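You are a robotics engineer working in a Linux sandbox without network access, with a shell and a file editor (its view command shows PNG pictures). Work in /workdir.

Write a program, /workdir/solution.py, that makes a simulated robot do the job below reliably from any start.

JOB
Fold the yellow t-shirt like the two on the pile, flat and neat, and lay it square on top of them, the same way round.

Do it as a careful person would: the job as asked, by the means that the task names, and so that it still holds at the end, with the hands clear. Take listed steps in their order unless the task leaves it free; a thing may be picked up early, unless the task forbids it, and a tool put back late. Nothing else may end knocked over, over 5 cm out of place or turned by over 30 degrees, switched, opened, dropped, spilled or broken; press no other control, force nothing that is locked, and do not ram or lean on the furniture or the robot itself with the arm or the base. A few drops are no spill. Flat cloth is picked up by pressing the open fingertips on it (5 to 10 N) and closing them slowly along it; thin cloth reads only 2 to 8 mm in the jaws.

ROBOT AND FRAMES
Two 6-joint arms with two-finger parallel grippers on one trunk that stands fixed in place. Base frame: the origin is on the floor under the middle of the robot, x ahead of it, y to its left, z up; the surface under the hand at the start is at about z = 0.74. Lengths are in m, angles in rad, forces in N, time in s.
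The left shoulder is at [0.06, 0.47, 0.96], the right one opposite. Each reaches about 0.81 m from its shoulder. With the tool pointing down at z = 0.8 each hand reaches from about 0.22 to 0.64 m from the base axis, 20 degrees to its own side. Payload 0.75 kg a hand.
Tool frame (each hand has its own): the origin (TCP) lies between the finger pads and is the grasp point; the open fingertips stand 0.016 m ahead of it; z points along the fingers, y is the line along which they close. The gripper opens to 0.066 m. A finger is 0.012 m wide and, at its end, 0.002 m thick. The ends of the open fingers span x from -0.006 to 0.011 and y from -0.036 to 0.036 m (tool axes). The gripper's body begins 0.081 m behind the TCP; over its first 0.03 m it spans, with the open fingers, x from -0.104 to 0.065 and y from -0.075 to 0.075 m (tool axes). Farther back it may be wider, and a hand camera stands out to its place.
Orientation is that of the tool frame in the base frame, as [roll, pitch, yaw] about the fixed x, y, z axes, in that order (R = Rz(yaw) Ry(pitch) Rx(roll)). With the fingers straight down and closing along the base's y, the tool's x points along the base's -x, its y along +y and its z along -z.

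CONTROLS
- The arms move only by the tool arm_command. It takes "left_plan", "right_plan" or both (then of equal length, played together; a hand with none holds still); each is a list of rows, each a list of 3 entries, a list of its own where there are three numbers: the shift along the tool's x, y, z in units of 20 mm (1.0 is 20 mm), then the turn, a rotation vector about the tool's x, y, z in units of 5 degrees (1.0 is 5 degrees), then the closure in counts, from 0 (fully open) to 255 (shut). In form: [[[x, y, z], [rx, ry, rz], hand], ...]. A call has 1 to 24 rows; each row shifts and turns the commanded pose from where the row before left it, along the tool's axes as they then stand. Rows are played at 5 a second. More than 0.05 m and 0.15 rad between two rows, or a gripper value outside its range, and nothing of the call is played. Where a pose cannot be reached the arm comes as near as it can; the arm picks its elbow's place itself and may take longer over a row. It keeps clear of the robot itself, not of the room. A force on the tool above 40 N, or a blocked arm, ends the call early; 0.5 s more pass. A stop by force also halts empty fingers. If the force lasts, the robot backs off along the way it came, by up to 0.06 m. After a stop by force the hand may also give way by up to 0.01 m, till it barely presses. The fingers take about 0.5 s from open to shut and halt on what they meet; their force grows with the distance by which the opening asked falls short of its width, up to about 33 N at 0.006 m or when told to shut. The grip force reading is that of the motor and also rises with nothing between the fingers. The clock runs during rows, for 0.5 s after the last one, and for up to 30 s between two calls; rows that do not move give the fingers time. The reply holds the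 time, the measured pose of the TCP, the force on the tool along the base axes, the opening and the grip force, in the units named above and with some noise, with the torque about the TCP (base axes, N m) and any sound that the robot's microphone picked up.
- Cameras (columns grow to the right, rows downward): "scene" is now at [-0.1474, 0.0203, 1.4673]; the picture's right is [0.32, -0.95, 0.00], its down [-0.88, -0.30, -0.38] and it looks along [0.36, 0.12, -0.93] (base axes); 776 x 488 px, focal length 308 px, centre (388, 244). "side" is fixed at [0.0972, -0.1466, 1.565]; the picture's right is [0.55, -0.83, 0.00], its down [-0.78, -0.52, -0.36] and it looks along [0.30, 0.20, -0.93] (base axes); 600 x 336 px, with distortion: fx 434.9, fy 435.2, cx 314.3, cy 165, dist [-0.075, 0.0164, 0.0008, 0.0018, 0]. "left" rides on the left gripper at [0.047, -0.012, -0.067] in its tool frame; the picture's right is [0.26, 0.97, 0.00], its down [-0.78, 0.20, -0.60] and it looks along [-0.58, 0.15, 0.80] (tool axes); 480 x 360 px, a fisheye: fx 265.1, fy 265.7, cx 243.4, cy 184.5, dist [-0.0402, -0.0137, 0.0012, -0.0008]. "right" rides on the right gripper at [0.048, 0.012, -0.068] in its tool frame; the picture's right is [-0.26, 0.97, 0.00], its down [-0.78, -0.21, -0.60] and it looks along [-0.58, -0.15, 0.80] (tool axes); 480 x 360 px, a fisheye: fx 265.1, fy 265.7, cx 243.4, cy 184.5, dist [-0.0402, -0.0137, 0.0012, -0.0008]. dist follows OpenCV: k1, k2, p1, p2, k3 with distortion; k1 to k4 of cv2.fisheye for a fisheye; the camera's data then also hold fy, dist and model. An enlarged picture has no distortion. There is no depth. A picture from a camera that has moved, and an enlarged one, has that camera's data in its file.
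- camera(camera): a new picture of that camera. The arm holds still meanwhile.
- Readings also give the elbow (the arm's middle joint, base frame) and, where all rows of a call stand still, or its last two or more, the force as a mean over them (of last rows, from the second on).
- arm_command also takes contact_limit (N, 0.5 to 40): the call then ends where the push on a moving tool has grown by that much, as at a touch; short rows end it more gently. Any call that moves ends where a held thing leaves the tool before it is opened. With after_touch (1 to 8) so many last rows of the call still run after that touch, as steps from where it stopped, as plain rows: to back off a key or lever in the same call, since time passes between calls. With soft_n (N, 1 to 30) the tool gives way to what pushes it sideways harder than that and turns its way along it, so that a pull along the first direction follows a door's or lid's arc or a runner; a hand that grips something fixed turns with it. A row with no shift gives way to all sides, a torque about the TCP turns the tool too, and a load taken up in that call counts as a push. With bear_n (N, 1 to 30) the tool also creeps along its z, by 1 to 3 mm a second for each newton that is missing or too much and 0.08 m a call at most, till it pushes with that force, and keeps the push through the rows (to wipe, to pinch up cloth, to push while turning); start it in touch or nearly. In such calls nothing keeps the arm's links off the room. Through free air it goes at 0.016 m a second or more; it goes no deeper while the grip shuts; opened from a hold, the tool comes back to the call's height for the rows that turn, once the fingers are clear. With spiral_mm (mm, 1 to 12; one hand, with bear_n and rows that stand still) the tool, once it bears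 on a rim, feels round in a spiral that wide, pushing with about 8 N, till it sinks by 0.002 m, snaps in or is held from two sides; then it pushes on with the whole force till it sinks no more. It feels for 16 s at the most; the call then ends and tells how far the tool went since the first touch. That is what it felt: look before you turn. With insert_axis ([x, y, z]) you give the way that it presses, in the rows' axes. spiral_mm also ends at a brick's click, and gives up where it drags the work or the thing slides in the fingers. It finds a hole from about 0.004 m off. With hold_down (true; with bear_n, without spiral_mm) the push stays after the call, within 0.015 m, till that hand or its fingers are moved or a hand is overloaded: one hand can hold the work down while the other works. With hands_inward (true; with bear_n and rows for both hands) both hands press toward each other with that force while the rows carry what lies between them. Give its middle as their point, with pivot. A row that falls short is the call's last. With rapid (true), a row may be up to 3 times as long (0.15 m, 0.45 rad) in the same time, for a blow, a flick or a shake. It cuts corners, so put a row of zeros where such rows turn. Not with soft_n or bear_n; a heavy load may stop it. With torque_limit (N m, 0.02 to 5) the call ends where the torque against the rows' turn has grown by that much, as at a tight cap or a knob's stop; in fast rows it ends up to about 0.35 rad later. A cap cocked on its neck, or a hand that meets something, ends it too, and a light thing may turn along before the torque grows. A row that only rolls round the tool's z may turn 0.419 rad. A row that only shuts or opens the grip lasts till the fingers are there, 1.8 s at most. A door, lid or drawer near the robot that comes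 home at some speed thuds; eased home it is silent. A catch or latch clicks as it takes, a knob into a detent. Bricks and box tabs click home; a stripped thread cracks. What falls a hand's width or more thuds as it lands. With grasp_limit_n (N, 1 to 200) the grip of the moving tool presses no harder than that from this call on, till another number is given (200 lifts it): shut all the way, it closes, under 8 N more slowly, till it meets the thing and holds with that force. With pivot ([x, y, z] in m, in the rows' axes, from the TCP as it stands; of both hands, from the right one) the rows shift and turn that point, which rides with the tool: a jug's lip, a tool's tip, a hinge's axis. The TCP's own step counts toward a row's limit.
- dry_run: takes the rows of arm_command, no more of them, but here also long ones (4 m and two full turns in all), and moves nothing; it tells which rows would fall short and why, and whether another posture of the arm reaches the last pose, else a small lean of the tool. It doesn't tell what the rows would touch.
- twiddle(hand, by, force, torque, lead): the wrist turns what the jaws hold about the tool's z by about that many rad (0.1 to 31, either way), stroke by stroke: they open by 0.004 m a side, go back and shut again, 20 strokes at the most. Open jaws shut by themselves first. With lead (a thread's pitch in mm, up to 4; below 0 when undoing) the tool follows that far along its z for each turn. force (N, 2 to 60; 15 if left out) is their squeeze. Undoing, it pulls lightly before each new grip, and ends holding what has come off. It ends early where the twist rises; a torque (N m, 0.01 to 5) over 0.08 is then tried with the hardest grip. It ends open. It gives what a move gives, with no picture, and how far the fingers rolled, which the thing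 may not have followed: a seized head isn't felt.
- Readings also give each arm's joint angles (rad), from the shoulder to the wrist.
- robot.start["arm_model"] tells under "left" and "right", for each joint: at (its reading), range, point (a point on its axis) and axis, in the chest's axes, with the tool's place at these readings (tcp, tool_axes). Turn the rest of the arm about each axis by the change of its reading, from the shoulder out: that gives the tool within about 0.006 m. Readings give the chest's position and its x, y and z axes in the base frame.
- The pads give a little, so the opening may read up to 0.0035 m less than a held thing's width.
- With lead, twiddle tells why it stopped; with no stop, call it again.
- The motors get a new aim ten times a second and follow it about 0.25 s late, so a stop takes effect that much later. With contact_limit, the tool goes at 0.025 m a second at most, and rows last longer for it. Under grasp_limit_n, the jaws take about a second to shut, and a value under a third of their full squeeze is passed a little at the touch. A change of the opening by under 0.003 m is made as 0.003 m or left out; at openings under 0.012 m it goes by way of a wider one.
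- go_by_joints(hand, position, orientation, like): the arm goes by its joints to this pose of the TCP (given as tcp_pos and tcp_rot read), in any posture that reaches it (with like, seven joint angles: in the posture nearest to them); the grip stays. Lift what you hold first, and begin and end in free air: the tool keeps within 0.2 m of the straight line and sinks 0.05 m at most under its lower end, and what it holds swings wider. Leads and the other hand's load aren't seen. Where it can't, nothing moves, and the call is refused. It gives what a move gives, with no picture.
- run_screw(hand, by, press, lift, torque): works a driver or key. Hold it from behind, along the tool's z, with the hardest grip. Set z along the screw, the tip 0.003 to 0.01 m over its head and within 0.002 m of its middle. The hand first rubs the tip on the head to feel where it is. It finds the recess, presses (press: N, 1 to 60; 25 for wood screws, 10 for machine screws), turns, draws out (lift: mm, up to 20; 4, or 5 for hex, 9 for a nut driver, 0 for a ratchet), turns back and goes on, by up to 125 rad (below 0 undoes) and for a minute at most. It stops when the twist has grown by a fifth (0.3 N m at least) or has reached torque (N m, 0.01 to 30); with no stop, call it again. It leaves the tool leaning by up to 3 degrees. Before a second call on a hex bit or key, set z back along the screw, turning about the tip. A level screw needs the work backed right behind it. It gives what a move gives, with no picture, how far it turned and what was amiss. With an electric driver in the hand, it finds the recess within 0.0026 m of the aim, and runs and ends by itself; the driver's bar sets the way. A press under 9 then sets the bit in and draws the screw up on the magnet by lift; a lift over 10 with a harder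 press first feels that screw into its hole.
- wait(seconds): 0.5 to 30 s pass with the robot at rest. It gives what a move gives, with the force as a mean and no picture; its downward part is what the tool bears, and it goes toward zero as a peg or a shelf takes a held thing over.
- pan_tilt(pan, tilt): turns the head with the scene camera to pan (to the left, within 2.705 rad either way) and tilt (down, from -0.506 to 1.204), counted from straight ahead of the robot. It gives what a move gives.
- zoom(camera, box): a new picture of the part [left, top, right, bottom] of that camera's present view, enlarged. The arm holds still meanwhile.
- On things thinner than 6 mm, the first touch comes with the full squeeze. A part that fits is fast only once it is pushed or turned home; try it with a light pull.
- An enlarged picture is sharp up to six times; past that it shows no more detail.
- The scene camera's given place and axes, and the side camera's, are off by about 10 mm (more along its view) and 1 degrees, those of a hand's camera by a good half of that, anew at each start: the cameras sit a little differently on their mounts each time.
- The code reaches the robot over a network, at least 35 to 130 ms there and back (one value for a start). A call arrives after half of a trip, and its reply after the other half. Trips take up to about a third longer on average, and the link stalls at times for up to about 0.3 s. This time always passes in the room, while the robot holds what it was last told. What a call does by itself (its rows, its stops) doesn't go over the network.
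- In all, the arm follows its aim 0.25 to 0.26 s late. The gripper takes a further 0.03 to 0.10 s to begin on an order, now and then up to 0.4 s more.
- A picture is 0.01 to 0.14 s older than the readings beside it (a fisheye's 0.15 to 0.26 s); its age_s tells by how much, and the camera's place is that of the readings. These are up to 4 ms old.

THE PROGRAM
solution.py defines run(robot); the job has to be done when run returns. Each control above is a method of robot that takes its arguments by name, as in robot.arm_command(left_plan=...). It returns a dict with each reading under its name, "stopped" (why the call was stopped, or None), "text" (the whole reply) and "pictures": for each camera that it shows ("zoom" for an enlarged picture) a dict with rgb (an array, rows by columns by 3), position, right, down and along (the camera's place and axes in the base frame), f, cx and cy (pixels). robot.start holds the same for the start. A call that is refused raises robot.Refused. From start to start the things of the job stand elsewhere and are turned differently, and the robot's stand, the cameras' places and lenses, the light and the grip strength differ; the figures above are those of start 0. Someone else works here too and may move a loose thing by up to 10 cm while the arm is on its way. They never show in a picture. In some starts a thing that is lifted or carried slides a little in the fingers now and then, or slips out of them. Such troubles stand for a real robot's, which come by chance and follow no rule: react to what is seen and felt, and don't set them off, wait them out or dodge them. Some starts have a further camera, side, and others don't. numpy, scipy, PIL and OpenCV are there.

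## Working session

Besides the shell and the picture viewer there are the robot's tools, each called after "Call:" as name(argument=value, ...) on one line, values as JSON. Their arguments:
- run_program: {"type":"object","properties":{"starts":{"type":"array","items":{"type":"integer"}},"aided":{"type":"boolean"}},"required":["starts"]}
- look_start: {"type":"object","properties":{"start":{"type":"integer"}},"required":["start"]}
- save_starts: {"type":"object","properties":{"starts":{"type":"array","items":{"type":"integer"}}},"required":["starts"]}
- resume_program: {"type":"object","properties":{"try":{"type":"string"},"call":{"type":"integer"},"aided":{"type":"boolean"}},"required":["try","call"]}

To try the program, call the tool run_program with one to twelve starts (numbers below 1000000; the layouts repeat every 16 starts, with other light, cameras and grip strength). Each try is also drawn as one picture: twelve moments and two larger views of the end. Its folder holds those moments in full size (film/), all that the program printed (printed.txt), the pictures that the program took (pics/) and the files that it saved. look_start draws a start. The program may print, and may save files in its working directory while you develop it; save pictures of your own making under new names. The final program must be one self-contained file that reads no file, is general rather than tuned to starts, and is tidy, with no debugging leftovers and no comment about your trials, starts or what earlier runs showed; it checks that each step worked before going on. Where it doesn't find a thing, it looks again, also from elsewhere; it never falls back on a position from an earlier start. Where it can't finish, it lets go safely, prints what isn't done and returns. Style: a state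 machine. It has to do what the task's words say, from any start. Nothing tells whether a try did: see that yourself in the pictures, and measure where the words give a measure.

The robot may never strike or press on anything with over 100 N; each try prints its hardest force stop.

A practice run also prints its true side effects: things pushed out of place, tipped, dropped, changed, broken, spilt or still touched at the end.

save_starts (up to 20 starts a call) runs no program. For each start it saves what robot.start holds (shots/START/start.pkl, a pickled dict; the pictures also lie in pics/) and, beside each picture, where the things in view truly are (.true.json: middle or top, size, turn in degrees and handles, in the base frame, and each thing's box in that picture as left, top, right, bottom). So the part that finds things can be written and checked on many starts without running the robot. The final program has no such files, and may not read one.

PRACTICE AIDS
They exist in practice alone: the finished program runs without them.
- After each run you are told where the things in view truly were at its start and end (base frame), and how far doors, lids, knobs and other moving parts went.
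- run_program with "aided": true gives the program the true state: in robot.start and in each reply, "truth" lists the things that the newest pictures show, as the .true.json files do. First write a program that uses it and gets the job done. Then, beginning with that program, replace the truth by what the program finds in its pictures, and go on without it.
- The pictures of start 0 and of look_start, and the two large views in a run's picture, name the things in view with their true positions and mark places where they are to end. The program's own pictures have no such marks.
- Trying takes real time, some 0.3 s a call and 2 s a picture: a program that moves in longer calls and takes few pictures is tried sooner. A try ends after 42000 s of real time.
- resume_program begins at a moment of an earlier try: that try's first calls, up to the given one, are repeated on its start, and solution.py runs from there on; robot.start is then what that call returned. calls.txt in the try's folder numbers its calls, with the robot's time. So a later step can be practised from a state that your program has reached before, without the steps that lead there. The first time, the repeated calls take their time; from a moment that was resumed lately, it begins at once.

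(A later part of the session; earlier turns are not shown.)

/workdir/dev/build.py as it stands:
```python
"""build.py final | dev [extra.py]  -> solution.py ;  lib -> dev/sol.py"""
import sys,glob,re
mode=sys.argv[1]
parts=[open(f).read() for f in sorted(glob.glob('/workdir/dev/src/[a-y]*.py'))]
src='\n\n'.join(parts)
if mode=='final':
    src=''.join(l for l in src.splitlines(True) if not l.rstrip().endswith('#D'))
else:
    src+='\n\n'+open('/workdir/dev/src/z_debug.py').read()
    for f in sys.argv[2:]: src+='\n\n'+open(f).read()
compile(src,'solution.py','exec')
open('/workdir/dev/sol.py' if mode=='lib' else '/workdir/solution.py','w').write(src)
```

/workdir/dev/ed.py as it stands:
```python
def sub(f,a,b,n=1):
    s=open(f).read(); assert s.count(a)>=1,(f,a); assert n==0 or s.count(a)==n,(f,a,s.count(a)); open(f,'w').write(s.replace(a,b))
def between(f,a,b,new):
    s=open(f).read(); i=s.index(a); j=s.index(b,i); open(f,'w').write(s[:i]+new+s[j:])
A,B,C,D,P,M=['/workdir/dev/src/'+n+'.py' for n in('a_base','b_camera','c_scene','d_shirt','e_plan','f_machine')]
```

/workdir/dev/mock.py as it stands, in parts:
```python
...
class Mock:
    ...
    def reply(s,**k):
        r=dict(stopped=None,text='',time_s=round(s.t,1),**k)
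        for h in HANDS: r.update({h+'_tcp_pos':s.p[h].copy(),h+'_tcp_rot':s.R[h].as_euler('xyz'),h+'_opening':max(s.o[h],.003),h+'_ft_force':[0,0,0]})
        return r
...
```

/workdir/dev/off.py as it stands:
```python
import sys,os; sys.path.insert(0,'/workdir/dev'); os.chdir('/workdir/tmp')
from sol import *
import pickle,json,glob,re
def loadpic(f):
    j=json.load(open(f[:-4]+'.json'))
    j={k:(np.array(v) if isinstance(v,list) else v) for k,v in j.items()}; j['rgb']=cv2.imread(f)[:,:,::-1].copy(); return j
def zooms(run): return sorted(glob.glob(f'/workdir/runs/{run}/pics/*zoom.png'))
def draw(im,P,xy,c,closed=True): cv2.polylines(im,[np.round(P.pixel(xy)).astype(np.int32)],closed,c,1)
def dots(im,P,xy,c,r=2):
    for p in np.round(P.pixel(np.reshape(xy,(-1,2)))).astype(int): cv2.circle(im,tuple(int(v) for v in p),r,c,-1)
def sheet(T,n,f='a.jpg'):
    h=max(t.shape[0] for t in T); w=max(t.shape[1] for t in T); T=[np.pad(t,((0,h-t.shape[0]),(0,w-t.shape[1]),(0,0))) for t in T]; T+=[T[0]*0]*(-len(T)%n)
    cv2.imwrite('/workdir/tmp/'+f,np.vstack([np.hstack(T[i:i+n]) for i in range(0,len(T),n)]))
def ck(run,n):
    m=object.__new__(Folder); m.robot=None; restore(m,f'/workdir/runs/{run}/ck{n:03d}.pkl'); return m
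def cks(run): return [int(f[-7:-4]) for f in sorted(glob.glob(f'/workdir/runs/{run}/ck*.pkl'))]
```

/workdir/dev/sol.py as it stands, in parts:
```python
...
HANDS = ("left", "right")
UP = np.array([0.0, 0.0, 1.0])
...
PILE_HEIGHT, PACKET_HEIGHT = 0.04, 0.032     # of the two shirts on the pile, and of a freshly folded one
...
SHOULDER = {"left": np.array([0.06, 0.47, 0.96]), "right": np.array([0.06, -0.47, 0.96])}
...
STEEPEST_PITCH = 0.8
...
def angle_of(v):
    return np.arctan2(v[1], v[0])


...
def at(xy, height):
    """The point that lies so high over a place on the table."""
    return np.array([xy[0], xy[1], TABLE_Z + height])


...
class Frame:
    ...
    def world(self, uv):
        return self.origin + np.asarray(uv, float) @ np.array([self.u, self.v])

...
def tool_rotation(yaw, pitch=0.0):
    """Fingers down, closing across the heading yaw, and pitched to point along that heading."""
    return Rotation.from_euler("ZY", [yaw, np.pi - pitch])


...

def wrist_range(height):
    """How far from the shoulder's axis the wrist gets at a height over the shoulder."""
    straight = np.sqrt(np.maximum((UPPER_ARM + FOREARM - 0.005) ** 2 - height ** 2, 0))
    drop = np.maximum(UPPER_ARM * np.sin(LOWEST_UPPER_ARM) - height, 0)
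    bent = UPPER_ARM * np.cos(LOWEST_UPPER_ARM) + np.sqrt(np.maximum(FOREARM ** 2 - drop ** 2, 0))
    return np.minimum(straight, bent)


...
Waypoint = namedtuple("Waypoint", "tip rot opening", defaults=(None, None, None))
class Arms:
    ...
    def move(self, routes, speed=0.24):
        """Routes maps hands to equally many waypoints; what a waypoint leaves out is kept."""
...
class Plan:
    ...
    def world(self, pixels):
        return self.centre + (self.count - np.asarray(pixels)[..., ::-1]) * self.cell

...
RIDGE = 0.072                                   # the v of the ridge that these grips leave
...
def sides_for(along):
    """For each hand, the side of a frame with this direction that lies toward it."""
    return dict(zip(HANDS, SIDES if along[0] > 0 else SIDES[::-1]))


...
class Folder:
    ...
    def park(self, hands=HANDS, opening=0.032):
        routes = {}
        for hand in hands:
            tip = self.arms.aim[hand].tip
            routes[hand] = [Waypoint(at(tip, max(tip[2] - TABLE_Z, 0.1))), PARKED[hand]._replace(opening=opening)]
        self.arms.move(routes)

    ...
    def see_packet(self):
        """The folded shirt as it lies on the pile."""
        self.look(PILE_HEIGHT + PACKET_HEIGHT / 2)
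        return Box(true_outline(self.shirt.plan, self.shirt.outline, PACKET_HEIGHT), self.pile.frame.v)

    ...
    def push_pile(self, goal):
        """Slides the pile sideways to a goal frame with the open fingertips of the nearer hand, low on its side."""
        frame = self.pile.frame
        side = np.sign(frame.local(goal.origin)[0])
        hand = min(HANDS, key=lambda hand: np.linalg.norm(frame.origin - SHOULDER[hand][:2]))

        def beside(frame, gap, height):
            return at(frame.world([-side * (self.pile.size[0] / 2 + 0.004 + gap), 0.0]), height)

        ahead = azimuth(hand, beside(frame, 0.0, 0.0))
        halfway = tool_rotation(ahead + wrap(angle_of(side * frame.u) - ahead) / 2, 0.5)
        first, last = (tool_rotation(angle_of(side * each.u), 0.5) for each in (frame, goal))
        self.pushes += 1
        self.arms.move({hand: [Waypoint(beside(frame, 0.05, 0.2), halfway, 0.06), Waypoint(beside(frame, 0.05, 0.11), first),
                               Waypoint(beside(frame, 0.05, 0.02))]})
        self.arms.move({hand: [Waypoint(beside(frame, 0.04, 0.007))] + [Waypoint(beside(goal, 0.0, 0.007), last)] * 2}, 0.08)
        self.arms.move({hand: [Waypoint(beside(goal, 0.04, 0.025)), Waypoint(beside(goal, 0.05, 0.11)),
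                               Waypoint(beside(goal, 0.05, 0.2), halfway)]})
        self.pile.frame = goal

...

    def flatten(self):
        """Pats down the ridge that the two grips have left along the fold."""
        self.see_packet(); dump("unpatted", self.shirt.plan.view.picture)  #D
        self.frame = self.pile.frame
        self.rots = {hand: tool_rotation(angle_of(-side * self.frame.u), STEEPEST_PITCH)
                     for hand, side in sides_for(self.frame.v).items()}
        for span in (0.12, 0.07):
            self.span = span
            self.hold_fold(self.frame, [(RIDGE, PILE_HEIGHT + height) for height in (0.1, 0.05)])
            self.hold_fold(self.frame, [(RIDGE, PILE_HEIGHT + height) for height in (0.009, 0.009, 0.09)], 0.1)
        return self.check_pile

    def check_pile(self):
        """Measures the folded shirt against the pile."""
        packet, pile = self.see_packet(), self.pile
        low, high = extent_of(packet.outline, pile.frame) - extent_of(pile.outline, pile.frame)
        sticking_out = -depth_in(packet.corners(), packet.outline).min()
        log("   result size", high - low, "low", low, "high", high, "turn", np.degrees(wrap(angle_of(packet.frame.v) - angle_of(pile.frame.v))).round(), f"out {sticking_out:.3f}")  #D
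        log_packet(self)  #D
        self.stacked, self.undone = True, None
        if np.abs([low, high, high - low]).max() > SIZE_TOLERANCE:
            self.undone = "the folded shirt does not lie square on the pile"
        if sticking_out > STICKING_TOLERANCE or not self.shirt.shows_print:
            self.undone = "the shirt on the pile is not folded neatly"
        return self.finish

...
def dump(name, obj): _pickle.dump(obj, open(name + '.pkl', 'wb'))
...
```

```bash
cd /workdir/dev; python3 build.py lib x_par.py; python3 spots.py; diff <(sed -n '/^def opening_spot/,$p' src_042/e_plan.py) <(sed -n '/^def opening_spot/,$p' src/e_plan.py); grep -h "  spot\|option" /workdir/runs/0{39,42}_*/log.txt | head -0; for d in /workdir/runs/0{39,42}_*; do n=${d##*start}; echo "$n L$((n%16)) $(grep -m1 '  spot' $d/log.txt) | $(grep -m4 '  option' $d/log.txt | cut -c10-30 | tr '\n' '|')"; done | sort -k2,2V
```

```text
10 the pile cannot be brought within the reach of both hands
4c4
<     From there they are to reach the crease on the pile's side, the nearer hand at the hem.
---
>     From there they are to reach one of its creases, the hand on the pile's side at the hem.
10c10
<         spots.on_table(side * span / 2, 0.0, 0.01)
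---
>         spots.on_table(side * span / 2, 0.0, -0.015)
16,18c16,18
<     for hand, side in spots.sides.items():
<         v = -0.17 if side == pile_side else 0.07
<         spots.want(spots.pinch_margin(hand, pile_side * CREASE, v, [0.0], CREASE_SLACK) - 0.01, 0.03, 0.7)
---
>     margins = [[spots.pinch_margin(hand, crease * CREASE, -0.17 if side == pile_side else 0.07, [0.0], CREASE_SLACK)
>                 for hand, side in spots.sides.items()] for crease in SIDES]
>     spots.want(np.min(margins, 1).max(0) - 0.01, 0.05, 0.7)
112 L0    spot [0.53 0.11] [1. 0.] | 
128 L0    spot [0.52 0.12] [1. 0.] |  1 left 1.33 0.00 [0.|
113 L1    spot [0.53 0.06] [0.996 0.087] |  1 right 2.11 0.08 [ | -1 left 1.12 0.00 [0|
129 L1    spot [0.51 0.09] [1. 0.] |  1 left 2.12 0.00 [0.| 1 right 1.89 0.12 [ | 1 left 2.27 0.00 [0.| 1 left 1.79 0.00 [0.|
114 L2    spot [0.53 0.18] [1. 0.] |  1 left 1.57 0.01 [0.|
130 L2    spot [0.54 0.19] [1. 0.] |  1 left 1.88 0.02 [0.|
115 L3    spot [0.53 0.11] [1. 0.] |  1 left 1.98 0.00 [0.| 1 left 1.97 0.00 [0.|
131 L3    spot [0.53 0.13] [1. 0.] |  1 left 1.25 0.00 [0.|
116 L4    spot [0.53 0.11] [1. 0.] |  1 left 2.14 0.00 [0.|
117 L5    spot [0.53 0.11] [1. 0.] |  1 left 1.73 0.00 [0.|
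118 L6    spot [0.53 0.12] [0.996 0.087] |  1 left 1.59 0.00 [0.| 1 left 1.59 0.00 [0.|
134 L6    spot [0.53 0.15] [1. 0.] |  1 left 1.22 0.00 [0.|
119 L7    spot [ 0.53 -0.03] [1. 0.] |  1 right 1.11 0.22 [ | -1 left 1.23 0.00 [0|
135 L7    spot [0.51 0.07] [0.996 0.087] | 
120 L8    spot [0.53 0.18] [1. 0.] |  1 left 1.96 0.00 [0.|
136 L8    spot [0.53 0.18] [1. 0.] | 
121 L9    spot [0.53 0.11] [1. 0.] |  1 left 1.65 0.00 [0.|
122 L10    spot [ 0.61 -0.11] [ 0.94  -0.342] | 
123 L11    spot [0.52 0.12] [1. 0.] |  1 left 1.47 0.00 [0.|
124 L12    spot [0.52 0.12] [1. 0.] |  1 left 1.51 0.00 [0.|
125 L13    spot [0.53 0.13] [1. 0.] |  1 left 1.40 0.00 [0.|
126 L14    spot [0.53 0.13] [1. 0.] |  1 left 1.38 0.00 [0.|
111 L15    spot [0.53 0.16] [0.996 0.087] |  1 left 1.10 0.00 [0.|
127 L15    spot [0.53 0.15] [0.996 0.087] |  1 left 1.48 0.00 [0.|
```

View /workdir/tmp/a.jpg

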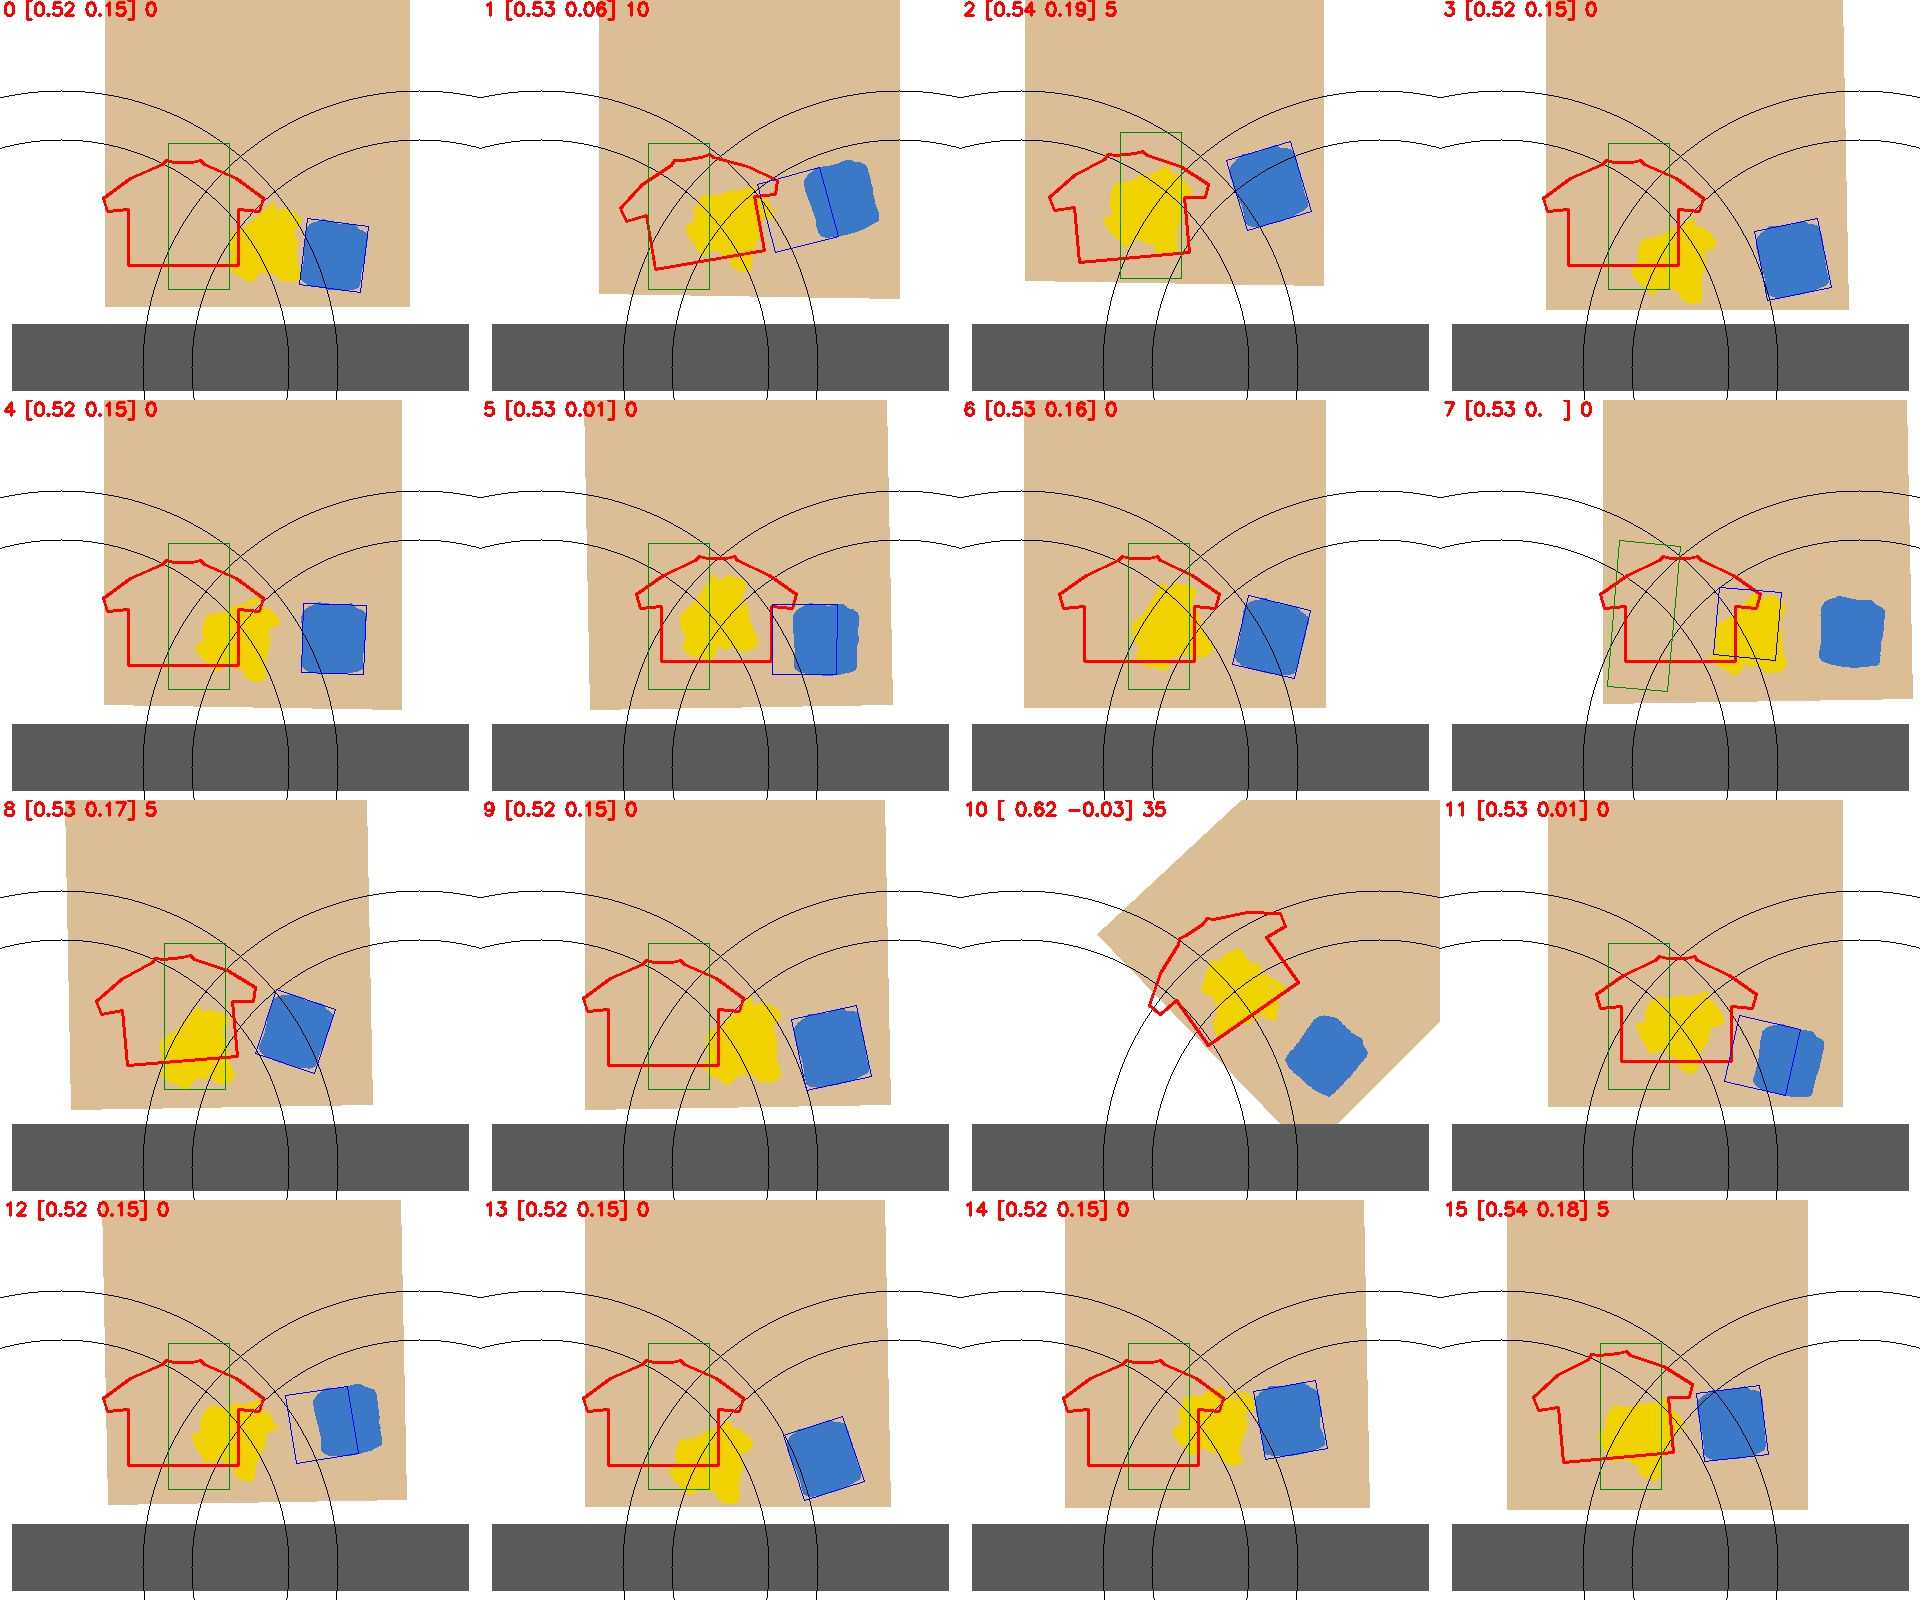

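```bash
cd /workdir/dev; cat shape.py; python3 shape.py 039 | tail -14; cp /workdir/tmp/a.jpg /workdir/tmp/b.jpg; python3 shape.py 042 | tail -14
```

```text
"""shape.py RUN... : packet outlines in the pile's frame"""
from off import *
T=[]
for r in sys.argv[1:]:
  for d in sorted(glob.glob(f'/workdir/runs/{r}' if '_' in r else f'/workdir/runs/{r}_*')):
    run=d.split('/')[-1]; L=open(d+'/log.txt').read()
    n=re.findall(r'STATE finish call=(\d+)',L); s=re.findall(r'  strip \[([\d.]+)',L)
    if not n or 'STATE check_pile' not in L: continue
    try: m=ck(run,int(n[0]))
    except Exception as e: print(run,e); continue
    o=true_outline(m.shirt.plan,m.shirt.outline,.026); p=m.pile.frame.local(o)*1000
    lo,hi=p.min(0),p.max(0); R=cv2.minAreaRect(p.astype(np.float32)); A=cv2.contourArea(p.astype(np.float32))
    E=[np.array([np.max(sd*p[np.abs(p[:,1]-v)<5,0],initial=0) for v in range(-70,71,10)]) for sd in (-1,1)]
    print(run[:3],run[9:],'strip',s[-1] if s else '',f'u {lo[0]:.0f} {hi[0]:.0f} v {lo[1]:.0f} {hi[1]:.0f} size {hi[0]-lo[0]:.0f}x{hi[1]-lo[1]:.0f} minrect {min(R[1]):.0f}x{max(R[1]):.0f} fill {A/R[1][0]/R[1][1]:.2f} median w {np.median(E[0]+E[1]):.0f} fold w {(E[0]+E[1])[-2]:.0f} out {E[0].max()-np.median(E[0]):.0f} {E[1].max()-np.median(E[1]):.0f}')
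    g=np.stack(np.meshgrid(np.arange(-150,150),np.arange(-150,150)),-1)/1000; W=m.pile.frame.world(g)
    im=np.ascontiguousarray(m.shirt.plan.view.sample(np.dstack([W,np.full((300,300),TABLE_Z+.055)]))[:,:,::-1])
    cv2.rectangle(im,(60,50),(240,249),(0,0,255),1); cv2.rectangle(im,(35,25),(265,274),(255,255,255),1); cv2.putText(im,run.replace('start',''),(3,13),0,.45,(255,0,0),1); T.append(im)
sheet(T,6)
039 111 strip 0.167 u -91 96 v -104 97 size 186x201 minrect 186x200 fill 0.85 median w 172 fold w 161 out 3 10
039 114 strip 0.174 u -100 91 v -86 107 size 191x193 minrect 181x189 fill 0.90 median w 176 fold w 173 out 9 5
039 115 strip 0.154 u -98 64 v -114 99 size 162x212 minrect 162x213 fill 0.77 median w 148 fold w 155 out 4 9
039 116 strip 0.154 u -93 87 v -92 95 size 181x188 minrect 181x186 fill 0.86 median w 169 fold w 158 out 4 7
039 117 strip 0.155 u -85 105 v -98 97 size 190x195 minrect 190x194 fill 0.84 median w 176 fold w 167 out 4 8
039 118 strip 0.174 u -102 86 v -99 100 size 188x199 minrect 180x193 fill 0.84 median w 161 fold w 159 out 17 2
039 119 strip 0.159 u -103 85 v -102 100 size 187x202 minrect 189x199 fill 0.83 median w 179 fold w 153 out 8 6
039 120 strip 0.151 u -85 76 v -104 92 size 160x195 minrect 160x194 fill 0.85 median w 149 fold w 146 out 5 7
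039 121 strip 0.154 u -85 92 v -108 91 size 177x199 minrect 171x195 fill 0.84 median w 159 fold w 153 out 3 17
042 123 strip 0.159 u -101 81 v -97 102 size 182x199 minrect 182x198 fill 0.87 median w 168 fold w 156 out 9 4
042 124 strip 0.177 u -108 81 v -107 100 size 189x207 minrect 188x208 fill 0.83 median w 179 fold w 167 out 7 2
042 125 strip 0.162 u -117 83 v -107 103 size 200x210 minrect 201x209 fill 0.82 median w 182 fold w 167 out 18 2
042 126 strip 0.152 u -94 85 v -106 95 size 179x201 minrect 178x200 fill 0.85 median w 164 fold w 156 out 3 9
042 127 strip 0.178 u -106 101 v -111 107 size 207x218 minrect 206x215 fill 0.83 median w 192 fold w 177 out 8 8
042 128 strip 0.164 u -87 110 v -90 107 size 198x197 minrect 193x199 fill 0.85 median w 178 fold w 173 out 2 16
042 129 strip 0.161 u -102 66 v -82 119 size 168x201 minrect 166x202 fill 0.80 median w 153 fold w 151 out 9 2
042 130 strip 0.168 u -106 92 v -93 104 size 198x197 minrect 194x198 fill 0.83 median w 182 fold w 169 out 10 8
042 131 strip 0.172 u -105 90 v -102 106 size 196x208 minrect 196x207 fill 0.85 median w 182 fold w 177 out 10 4
042 134 strip 0.166 u -86 99 v -88 112 size 186x200 minrect 185x200 fill 0.87 median w 175 fold w 166 out 4 7
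```

View /workdir/tmp/a.jpg

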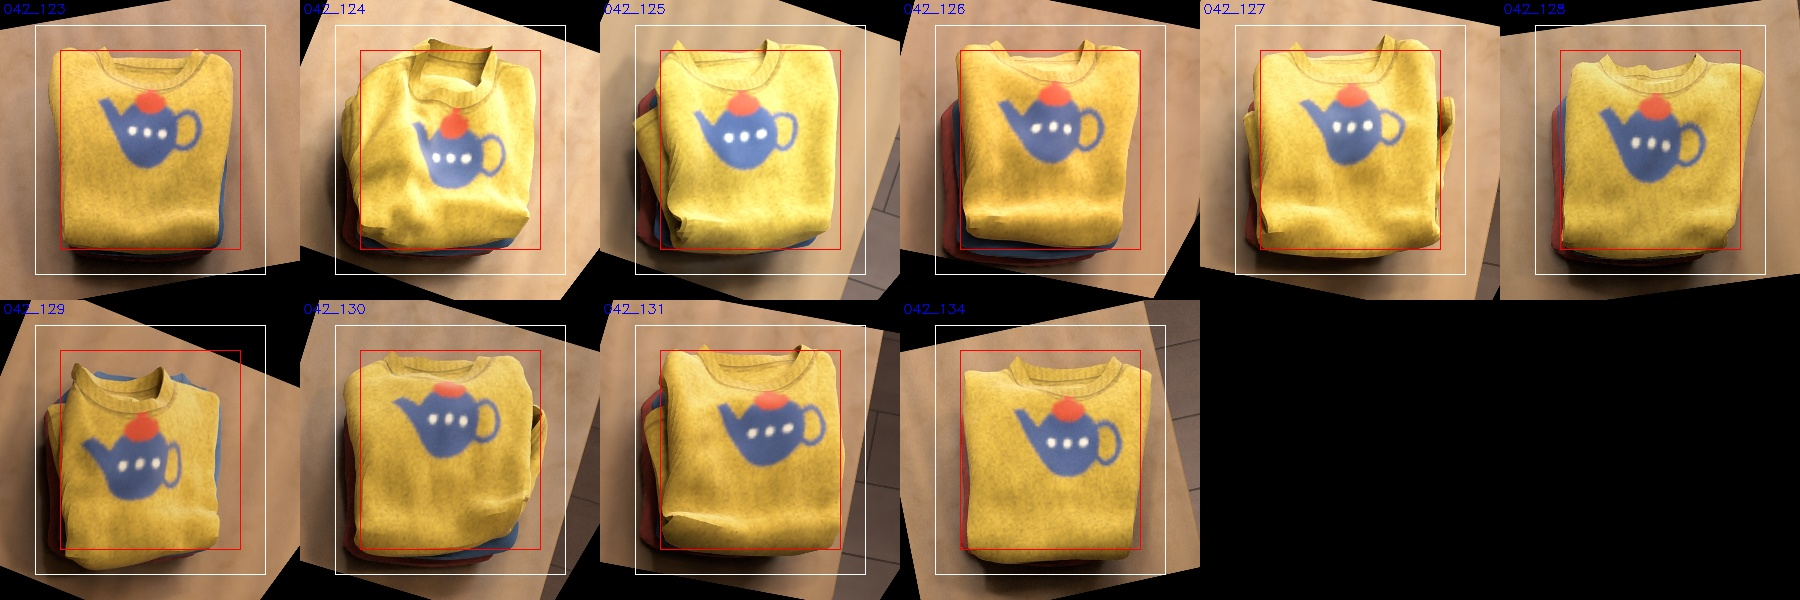

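View /workdir/tmp/b.jpg

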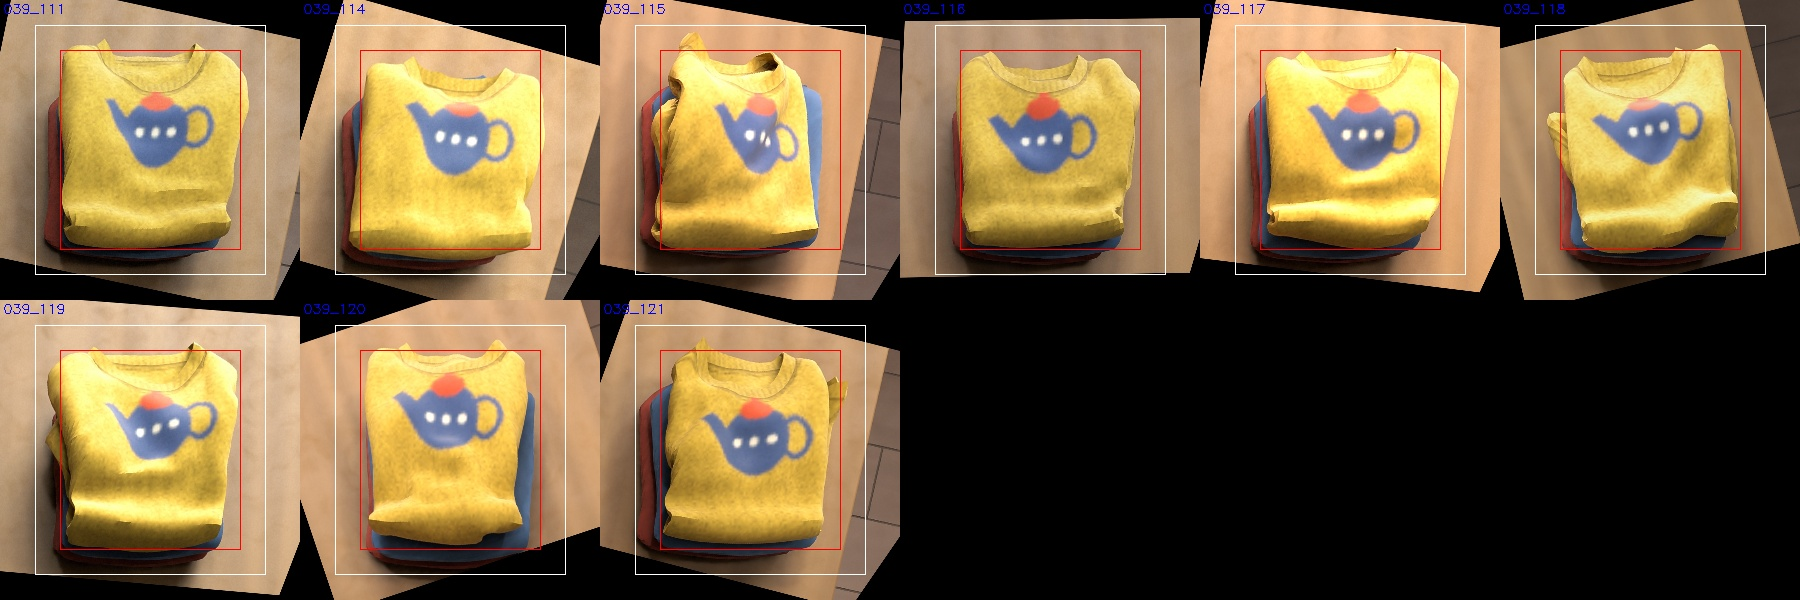

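```bash
cd /workdir/dev; python3 - <<'E'
from ed import *
between(M,"    def flatten(self):","    def check_pile(self):",'''    def flatten(self):
        """Pats down the ridge that the two grips have left along the fold."""
        self.see_packet(); dump("unpatted", self.shirt.plan.view.picture)  #D
        frame, hand = self.pile.frame, nearer_hand(self.pile.frame.origin)
        side = sides_for(frame.v)[hand]
        self.park(set(HANDS) - {hand})
        rot = tool_rotation(angle_of(-side * frame.u), STEEPEST_PITCH)
        pats = [[Waypoint(at(frame.world([side * u, RIDGE]), PILE_HEIGHT + height), rot) for height in (0.07, 0.009, 0.009, 0.07)]
                for u in (0.06, -0.06, -0.025, 0.025)]
        self.arms.move({hand: [Waypoint(pats[0][0].tip + 0.05 * UP, rot)]})
        self.arms.move({hand: sum(pats, [])}, 0.12)
        return self.check_pile

''')
sub(M,"hand = min(HANDS, key=lambda hand: np.linalg.norm(frame.origin - SHOULDER[hand][:2]))","hand = nearer_hand(frame.origin)")
sub(A,'''def wrist_range(height):''','''def nearer_hand(xy):
    return HANDS[int(xy[1] < 0)]


def wrist_range(height):''')
E
sed -i "s/r.update({h+'_tcp_pos'/r.update({h+'_joint angles':[0]*7,h+'_tcp_pos'/" mock.py
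python3 build.py lib x_par.py; rm -f ../tmp/log.txt; nproc; (for n in "0 1 2 3" "4 5 6 7" "8 9 10 11" "12 13 14 15"; do python3 mock.py $n & done; wait) 2>&1 | sort -n | cut -c1-330; grep -h "FAILED" ../tmp/log.txt
```

```text
2
  shift [-0.01   0.064]
  shift [-0.031  0.111]
  shift [0.001 0.055]
  shift [0.014 0.063]
  shift [0.021 0.269]
0 t=109 reach 0.0000 gap -0.001 lay_op assess hang_b stretc tuck_s check_ take_s lay_on flatte check_ finish {('table', 'take_strip', 'right'): np.float64(0.001)} [0.65 0.11] [-1.  0.]
The shirt lies folded on the pile.
The shirt lies folded on the pile.
The shirt lies folded on the pile.
The shirt lies folded on the pile.
The shirt lies folded on the pile.
The shirt lies folded on the pile.
The shirt lies folded on the pile.
The shirt lies folded on the pile.
The shirt lies folded on the pile.
The shirt lies folded on the pile.
The shirt lies folded on the pile.
The shirt lies folded on the pile.
The shirt lies folded on the pile.
The shirt lies folded on the pile.
The shirt lies folded on the pile.
open_heap failed: the shirt lies out of reach
1 t=133 reach 0.0001 gap -0.001 lay_op assess hang_b stretc tuck_s check_ fetch_ check_ take_s lay_on flatte check_ finish return finish {('table', 'take_strip', 'left'): np.float64(0.001), ('pile', 'return_pile', 'right'): np.float64(0.012)} [0.65 0.06] [-1.  0.]
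2 t=114 reach 0.0000 gap -0.005 lay_op assess hang_b stretc tuck_s check_ take_s lay_on flatte check_ finish {('table', 'take_strip', 'right'): np.float64(0.002)} [0.68 0.13] [-1.  0.]
3 t=110 reach 0.0000 gap -0.001 lay_op assess hang_b stretc tuck_s check_ take_s lay_on flatte check_ finish {('table', 'take_strip', 'right'): np.float64(0.001)} [0.65 0.11] [-1.  0.]
4 t=109 reach 0.0000 gap -0.001 lay_op assess hang_b stretc tuck_s check_ take_s lay_on flatte check_ finish {('pile', 'open_heap', 'right'): np.float64(0.004), ('table', 'take_strip', 'right'): np.float64(0.001)} [0.65 0.11] [-1.  0.]
5 t=130 reach 0.0000 gap -0.001 lay_op assess hang_b stretc tuck_s check_ fetch_ check_ take_s lay_on flatte check_ finish return finish {('table', 'take_strip', 'right'): np.float64(0.001), ('pile', 'return_pile', 'right'): np.float64(0.012)} [0.65 0.05] [-1.  0.]
6 t=109 reach 0.0001 gap -0.001 lay_op assess hang_b stretc tuck_s check_ take_s lay_on flatte check_ finish {('table', 'take_strip', 'left'): np.float64(0.001)} [0.65 0.11] [-1.  0.]
7 t=138 reach 0.0001 gap -0.002 lay_op assess hang_b stretc tuck_s check_ fetch_ check_ take_s lay_on flatte check_ finish return finish {('table', 'take_strip', 'left'): np.float64(0.001), ('pile', 'return_pile', 'right'): np.float64(0.01)} [0.67 0.07] [-1.  0.]
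8 t=110 reach 0.0000 gap -0.001 lay_op assess hang_b stretc tuck_s check_ take_s lay_on flatte check_ finish {('table', 'take_strip', 'left'): np.float64(0.001)} [0.65 0.11] [-1.  0.]
9 t=110 reach 0.0000 gap -0.001 lay_op assess hang_b stretc tuck_s check_ take_s lay_on flatte check_ finish {('pile', 'open_heap', 'right'): np.float64(0.004), ('table', 'take_strip', 'right'): np.float64(0.001)} [0.65 0.11] [-1.  0.]
10 t=20 reach 0.0482 gap 0.081 recove {} [0. 0.] [1. 0.]
11 t=131 reach 0.0000 gap -0.001 lay_op assess hang_b stretc tuck_s check_ fetch_ check_ take_s lay_on flatte check_ finish return finish {('table', 'take_strip', 'right'): np.float64(0.001), ('pile', 'return_pile', 'right'): np.float64(0.012)} [0.65 0.11] [-1.  0.]
12 t=132 reach 0.0000 gap -0.001 lay_op assess hang_b stretc tuck_s check_ fetch_ check_ take_s lay_on flatte check_ finish return finish {('table', 'take_strip', 'left'): np.float64(0.001), ('pile', 'return_pile', 'right'): np.float64(0.012)} [0.65 0.11] [-1.  0.]
13 t=109 reach 0.0001 gap -0.001 lay_op assess hang_b stretc tuck_s check_ take_s lay_on flatte check_ finish {('table', 'take_strip', 'left'): np.float64(0.001)} [0.65 0.11] [-1.  0.]
14 t=110 reach 0.0000 gap -0.001 lay_op assess hang_b stretc tuck_s check_ take_s lay_on flatte check_ finish {('pile', 'open_heap', 'right'): np.float64(0.013), ('table', 'take_strip', 'right'): np.float64(0.001)} [0.65 0.11] [-1.  0.]
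15 t=109 reach 0.0000 gap -0.003 lay_op assess hang_b stretc tuck_s check_ take_s lay_on flatte check_ finish {('pile', 'open_heap', 'right'): np.float64(0.004), ('table', 'take_strip', 'right'): np.float64(0.002)} [0.65 0.13] [-1.  0.]
   FAILED the shirt lies out of reach
```

```bash
cd /workdir; cat > dev/x_var.py <<'E'
LIMIT=150
VARIANTS={141:dict(FORCE_TUCKS=2),147:dict(FORCE_TUCKS=2),148:dict(FORCE_TUCKS=2)}
_checkpoint=checkpoint
def checkpoint(m,state):
    _checkpoint(m,state)
    t=m.arms.reading['time_s']
    if t>LIMIT and state.__name__ in ('open_heap','hang_by_sleeves','hang_by_hem','hang_by_crease') or t>LIMIT+80: raise KeyboardInterrupt
E
python3 dev/build.py dev dev/x_par.py dev/x_var.py dev/x_run.py; cp -r dev/src dev/src_053
```

```text
(no output)
```

Call:
run_program(starts=[141,147,148,145,151,140,149,142,143,144,146,150], aided=false)

```text
start 141: the program ran to its end; ended at 0 s after 0 calls; force stops 0; side effects: none; picture: runs/053_start141/film.png
truly, at the start (base frame, m): yellow t-shirt middle [0.327, 0.021, 0.763], its own corners (two of the hem, then the upper outer ends) [[0.236, 0.013, 0.742], [0.298, -0.055, 0.755], [0.37, -0.074, 0.752], [0.305, 0.126, 0.741]], the middle of its top edge [0.429, -0.027, 0.755], 24% lying open; folded blue t-shirt middle [0.348, -0.272, 0.77], turned -72.0 degrees; folded red t-shirt middle [0.351, -0.261, 0.75], turned -75.0 degrees
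truly, at the end (base frame, m): yellow t-shirt middle [0.327, 0.021, 0.763], its own corners (two of the hem, then the upper outer ends) [[0.236, 0.013, 0.742], [0.298, -0.055, 0.755], [0.37, -0.074, 0.752], [0.305, 0.126, 0.741]], the middle of its top edge [0.429, -0.027, 0.755], 24% lying open; folded blue t-shirt middle [0.348, -0.272, 0.77], turned -72.0 degrees; folded red t-shirt middle [0.351, -0.261, 0.75], turned -75.0 degrees

start 147: the program ran to its end; ended at 0 s after 0 calls; force stops 0; side effects: none; picture: runs/053_start147/film.png
truly, at the start (base frame, m): yellow t-shirt middle [0.335, 0.007, 0.763], its own corners (two of the hem, then the upper outer ends) [[0.244, 0.0, 0.742], [0.305, -0.068, 0.755], [0.377, -0.089, 0.752], [0.315, 0.112, 0.741]], the middle of its top edge [0.436, -0.042, 0.755], 24% lying open; folded blue t-shirt middle [0.345, -0.295, 0.77], turned -80.0 degrees; folded red t-shirt middle [0.349, -0.286, 0.75], turned -83.0 degrees
truly, at the end (base frame, m): yellow t-shirt middle [0.335, 0.007, 0.763], its own corners (two of the hem, then the upper outer ends) [[0.244, 0.0, 0.742], [0.305, -0.068, 0.755], [0.377, -0.089, 0.752], [0.315, 0.112, 0.741]], the middle of its top edge [0.436, -0.042, 0.755], 24% lying open; folded blue t-shirt middle [0.345, -0.295, 0.77], turned -80.0 degrees; folded red t-shirt middle [0.349, -0.286, 0.75], turned -83.0 degrees

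start 148: the program ran to its end; ended at 0 s after 0 calls; force stops 0; side effects: none; picture: runs/053_start148/film.png
truly, at the start (base frame, m): yellow t-shirt middle [0.391, -0.001, 0.763], its own corners (two of the hem, then the upper outer ends) [[0.3, -0.007, 0.742], [0.36, -0.076, 0.755], [0.432, -0.097, 0.752], [0.372, 0.105, 0.741]], the middle of its top edge [0.491, -0.052, 0.755], 24% lying open; folded blue t-shirt middle [0.399, -0.245, 0.77], turned -92.0 degrees; folded red t-shirt middle [0.404, -0.24, 0.75], turned -95.0 degrees
truly, at the end (base frame, m): yellow t-shirt middle [0.391, -0.001, 0.763], its own corners (two of the hem, then the upper outer ends) [[0.3, -0.007, 0.742], [0.36, -0.076, 0.755], [0.432, -0.097, 0.752], [0.372, 0.105, 0.741]], the middle of its top edge [0.491, -0.052, 0.755], 24% lying open; folded blue t-shirt middle [0.399, -0.245, 0.77], turned -92.0 degrees; folded red t-shirt middle [0.404, -0.24, 0.75], turned -95.0 degrees

start 145: the program ran to its end; ended at 0 s after 0 calls; force stops 0; side effects: none; picture: runs/053_start145/film.png
truly, at the start (base frame, m): yellow t-shirt middle [0.421, -0.038, 0.763], its own corners (two of the hem, then the upper outer ends) [[0.33, -0.032, 0.742], [0.38, -0.108, 0.755], [0.449, -0.139, 0.752], [0.416, 0.069, 0.741]], the middle of its top edge [0.514, -0.102, 0.755], 23% lying open; folded blue t-shirt middle [0.505, -0.319, 0.77], turned -74.0 degrees; folded red t-shirt middle [0.509, -0.309, 0.75], turned -77.0 degrees
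truly, at the end (base frame, m): yellow t-shirt middle [0.421, -0.038, 0.763], its own corners (two of the hem, then the upper outer ends) [[0.33, -0.032, 0.742], [0.38, -0.108, 0.755], [0.449, -0.139, 0.752], [0.416, 0.069, 0.741]], the middle of its top edge [0.514, -0.102, 0.755], 23% lying open; folded blue t-shirt middle [0.505, -0.319, 0.77], turned -74.0 degrees; folded red t-shirt middle [0.509, -0.309, 0.75], turned -77.0 degrees

start 151: the program ran to its end; ended at 0 s after 0 calls; force stops 0; side effects: none; picture: runs/053_start151/film.png
truly, at the start (base frame, m): yellow t-shirt middle [0.396, -0.179, 0.763], its own corners (two of the hem, then the upper outer ends) [[0.31, -0.211, 0.742], [0.388, -0.259, 0.755], [0.463, -0.259, 0.752], [0.348, -0.083, 0.741]], the middle of its top edge [0.507, -0.198, 0.755], 24% lying open; folded blue t-shirt middle [0.415, -0.45, 0.77], turned -96.0 degrees; folded red t-shirt middle [0.42, -0.445, 0.75], turned -99.0 degrees
truly, at the end (base frame, m): yellow t-shirt middle [0.396, -0.179, 0.763], its own corners (two of the hem, then the upper outer ends) [[0.31, -0.211, 0.742], [0.388, -0.259, 0.755], [0.463, -0.259, 0.752], [0.348, -0.083, 0.741]], the middle of its top edge [0.507, -0.198, 0.755], 24% lying open; folded blue t-shirt middle [0.415, -0.45, 0.77], turned -96.0 degrees; folded red t-shirt middle [0.42, -0.445, 0.75], turned -99.0 degrees

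start 140: the program ran to its end; ended at 0 s after 0 calls; force stops 0; side effects: none; picture: runs/053_start140/film.png
truly, at the start (base frame, m): yellow t-shirt middle [0.398, 0.009, 0.763], its own corners (two of the hem, then the upper outer ends) [[0.308, 0.024, 0.742], [0.352, -0.057, 0.755], [0.418, -0.093, 0.752], [0.403, 0.117, 0.741]], the middle of its top edge [0.486, -0.062, 0.755], 24% lying open; folded blue t-shirt middle [0.447, -0.284, 0.77], turned -83.0 degrees; folded red t-shirt middle [0.452, -0.275, 0.75], turned -85.0 degrees
truly, at the end (base frame, m): yellow t-shirt middle [0.398, 0.009, 0.763], its own corners (two of the hem, then the upper outer ends) [[0.308, 0.024, 0.742], [0.352, -0.057, 0.755], [0.418, -0.093, 0.752], [0.403, 0.117, 0.741]], the middle of its top edge [0.486, -0.062, 0.755], 24% lying open; folded blue t-shirt middle [0.447, -0.284, 0.77], turned -83.0 degrees; folded red t-shirt middle [0.452, -0.275, 0.75], turned -85.0 degrees

start 149: the program ran to its end; ended at 0 s after 0 calls; force stops 0; side effects: none; picture: runs/053_start149/film.png
truly, at the start (base frame, m): yellow t-shirt middle [0.442, 0.005, 0.763], its own corners (two of the hem, then the upper outer ends) [[0.364, -0.043, 0.742], [0.45, -0.075, 0.755], [0.523, -0.06, 0.751], [0.375, 0.089, 0.741]], the middle of its top edge [0.554, 0.009, 0.755], 24% lying open; folded blue t-shirt middle [0.397, -0.277, 0.77], turned -92.0 degrees; folded red t-shirt middle [0.403, -0.272, 0.75], turned -94.0 degrees
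truly, at the end (base frame, m): yellow t-shirt middle [0.442, 0.005, 0.763], its own corners (two of the hem, then the upper outer ends) [[0.364, -0.043, 0.742], [0.45, -0.075, 0.755], [0.523, -0.06, 0.751], [0.375, 0.089, 0.741]], the middle of its top edge [0.554, 0.009, 0.755], 24% lying open; folded blue t-shirt middle [0.397, -0.277, 0.77], turned -92.0 degrees; folded red t-shirt middle [0.403, -0.272, 0.75], turned -94.0 degrees

start 142: the program ran to its end; ended at 0 s after 0 calls; force stops 0; side effects: none; picture: runs/053_start142/film.png
truly, at the start (base frame, m): yellow t-shirt middle [0.432, -0.044, 0.763], its own corners (two of the hem, then the upper outer ends) [[0.341, -0.05, 0.742], [0.401, -0.119, 0.755], [0.471, -0.138, 0.753], [0.413, 0.062, 0.741]], the middle of its top edge [0.532, -0.095, 0.755], 23% lying open; folded blue t-shirt middle [0.449, -0.237, 0.77], turned -83.0 degrees; folded red t-shirt middle [0.454, -0.228, 0.75], turned -85.0 degrees
truly, at the end (base frame, m): yellow t-shirt middle [0.432, -0.044, 0.763], its own corners (two of the hem, then the upper outer ends) [[0.341, -0.05, 0.742], [0.401, -0.119, 0.755], [0.471, -0.138, 0.753], [0.413, 0.062, 0.741]], the middle of its top edge [0.532, -0.095, 0.755], 23% lying open; folded blue t-shirt middle [0.449, -0.237, 0.77], turned -83.0 degrees; folded red t-shirt middle [0.454, -0.228, 0.75], turned -85.0 degrees

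start 143: the program ran to its end; ended at 0 s after 0 calls; force stops 0; side effects: none; picture: runs/053_start143/film.png
truly, at the start (base frame, m): yellow t-shirt middle [0.399, 0.097, 0.763], its own corners (two of the hem, then the upper outer ends) [[0.309, 0.112, 0.742], [0.353, 0.031, 0.755], [0.419, -0.005, 0.752], [0.404, 0.205, 0.741]], the middle of its top edge [0.487, 0.027, 0.755], 24% lying open; folded blue t-shirt middle [0.439, -0.136, 0.77], turned -84.0 degrees; folded red t-shirt middle [0.444, -0.128, 0.75], turned -86.0 degrees
truly, at the end (base frame, m): yellow t-shirt middle [0.399, 0.097, 0.763], its own corners (two of the hem, then the upper outer ends) [[0.309, 0.112, 0.742], [0.353, 0.031, 0.755], [0.419, -0.005, 0.752], [0.404, 0.205, 0.741]], the middle of its top edge [0.487, 0.027, 0.755], 24% lying open; folded blue t-shirt middle [0.439, -0.136, 0.77], turned -84.0 degrees; folded red t-shirt middle [0.444, -0.128, 0.75], turned -86.0 degrees

start 144: the program ran to its end; ended at 0 s after 0 calls; force stops 0; side effects: none; picture: runs/053_start144/film.png
truly, at the start (base frame, m): yellow t-shirt middle [0.369, -0.062, 0.763], its own corners (two of the hem, then the upper outer ends) [[0.282, -0.093, 0.742], [0.359, -0.142, 0.755], [0.434, -0.143, 0.752], [0.322, 0.035, 0.741]], the middle of its top edge [0.479, -0.083, 0.755], 24% lying open; folded blue t-shirt middle [0.355, -0.245, 0.77], turned -97.0 degrees; folded red t-shirt middle [0.36, -0.241, 0.75], turned -100.0 degrees
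truly, at the end (base frame, m): yellow t-shirt middle [0.369, -0.062, 0.763], its own corners (two of the hem, then the upper outer ends) [[0.282, -0.093, 0.742], [0.359, -0.142, 0.755], [0.434, -0.143, 0.752], [0.322, 0.035, 0.741]], the middle of its top edge [0.479, -0.083, 0.755], 24% lying open; folded blue t-shirt middle [0.355, -0.245, 0.77], turned -97.0 degrees; folded red t-shirt middle [0.36, -0.241, 0.75], turned -100.0 degrees

start 146: the program ran to its end; ended at 0 s after 0 calls; force stops 0; side effects: none; picture: runs/053_start146/film.png
truly, at the start (base frame, m): yellow t-shirt middle [0.468, 0.116, 0.763], its own corners (two of the hem, then the upper outer ends) [[0.377, 0.11, 0.742], [0.437, 0.041, 0.755], [0.509, 0.02, 0.752], [0.449, 0.222, 0.741]], the middle of its top edge [0.568, 0.065, 0.755], 24% lying open; folded blue t-shirt middle [0.538, -0.18, 0.77], turned -74.0 degrees; folded red t-shirt middle [0.541, -0.17, 0.75], turned -77.0 degrees
truly, at the end (base frame, m): yellow t-shirt middle [0.468, 0.116, 0.763], its own corners (two of the hem, then the upper outer ends) [[0.377, 0.11, 0.742], [0.437, 0.041, 0.755], [0.509, 0.02, 0.752], [0.449, 0.222, 0.741]], the middle of its top edge [0.568, 0.065, 0.755], 24% lying open; folded blue t-shirt middle [0.538, -0.18, 0.77], turned -74.0 degrees; folded red t-shirt middle [0.541, -0.17, 0.75], turned -77.0 degrees

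start 150: the program ran to its end; ended at 0 s after 0 calls; force stops 0; side effects: none; picture: runs/053_start150/film.png
truly, at the start (base frame, m): yellow t-shirt middle [0.414, 0.078, 0.763], its own corners (two of the hem, then the upper outer ends) [[0.341, 0.023, 0.742], [0.429, -0.001, 0.755], [0.501, 0.02, 0.751], [0.341, 0.156, 0.741]], the middle of its top edge [0.526, 0.091, 0.755], 24% lying open; folded blue t-shirt middle [0.403, -0.187, 0.77], turned -103.0 degrees; folded red t-shirt middle [0.407, -0.183, 0.75], turned -106.0 degrees
truly, at the end (base frame, m): yellow t-shirt middle [0.414, 0.078, 0.763], its own corners (two of the hem, then the upper outer ends) [[0.341, 0.023, 0.742], [0.429, -0.001, 0.755], [0.501, 0.02, 0.751], [0.341, 0.156, 0.741]], the middle of its top edge [0.526, 0.091, 0.755], 24% lying open; folded blue t-shirt middle [0.403, -0.187, 0.77], turned -103.0 degrees; folded red t-shirt middle [0.407, -0.183, 0.75], turned -106.0 degrees
```

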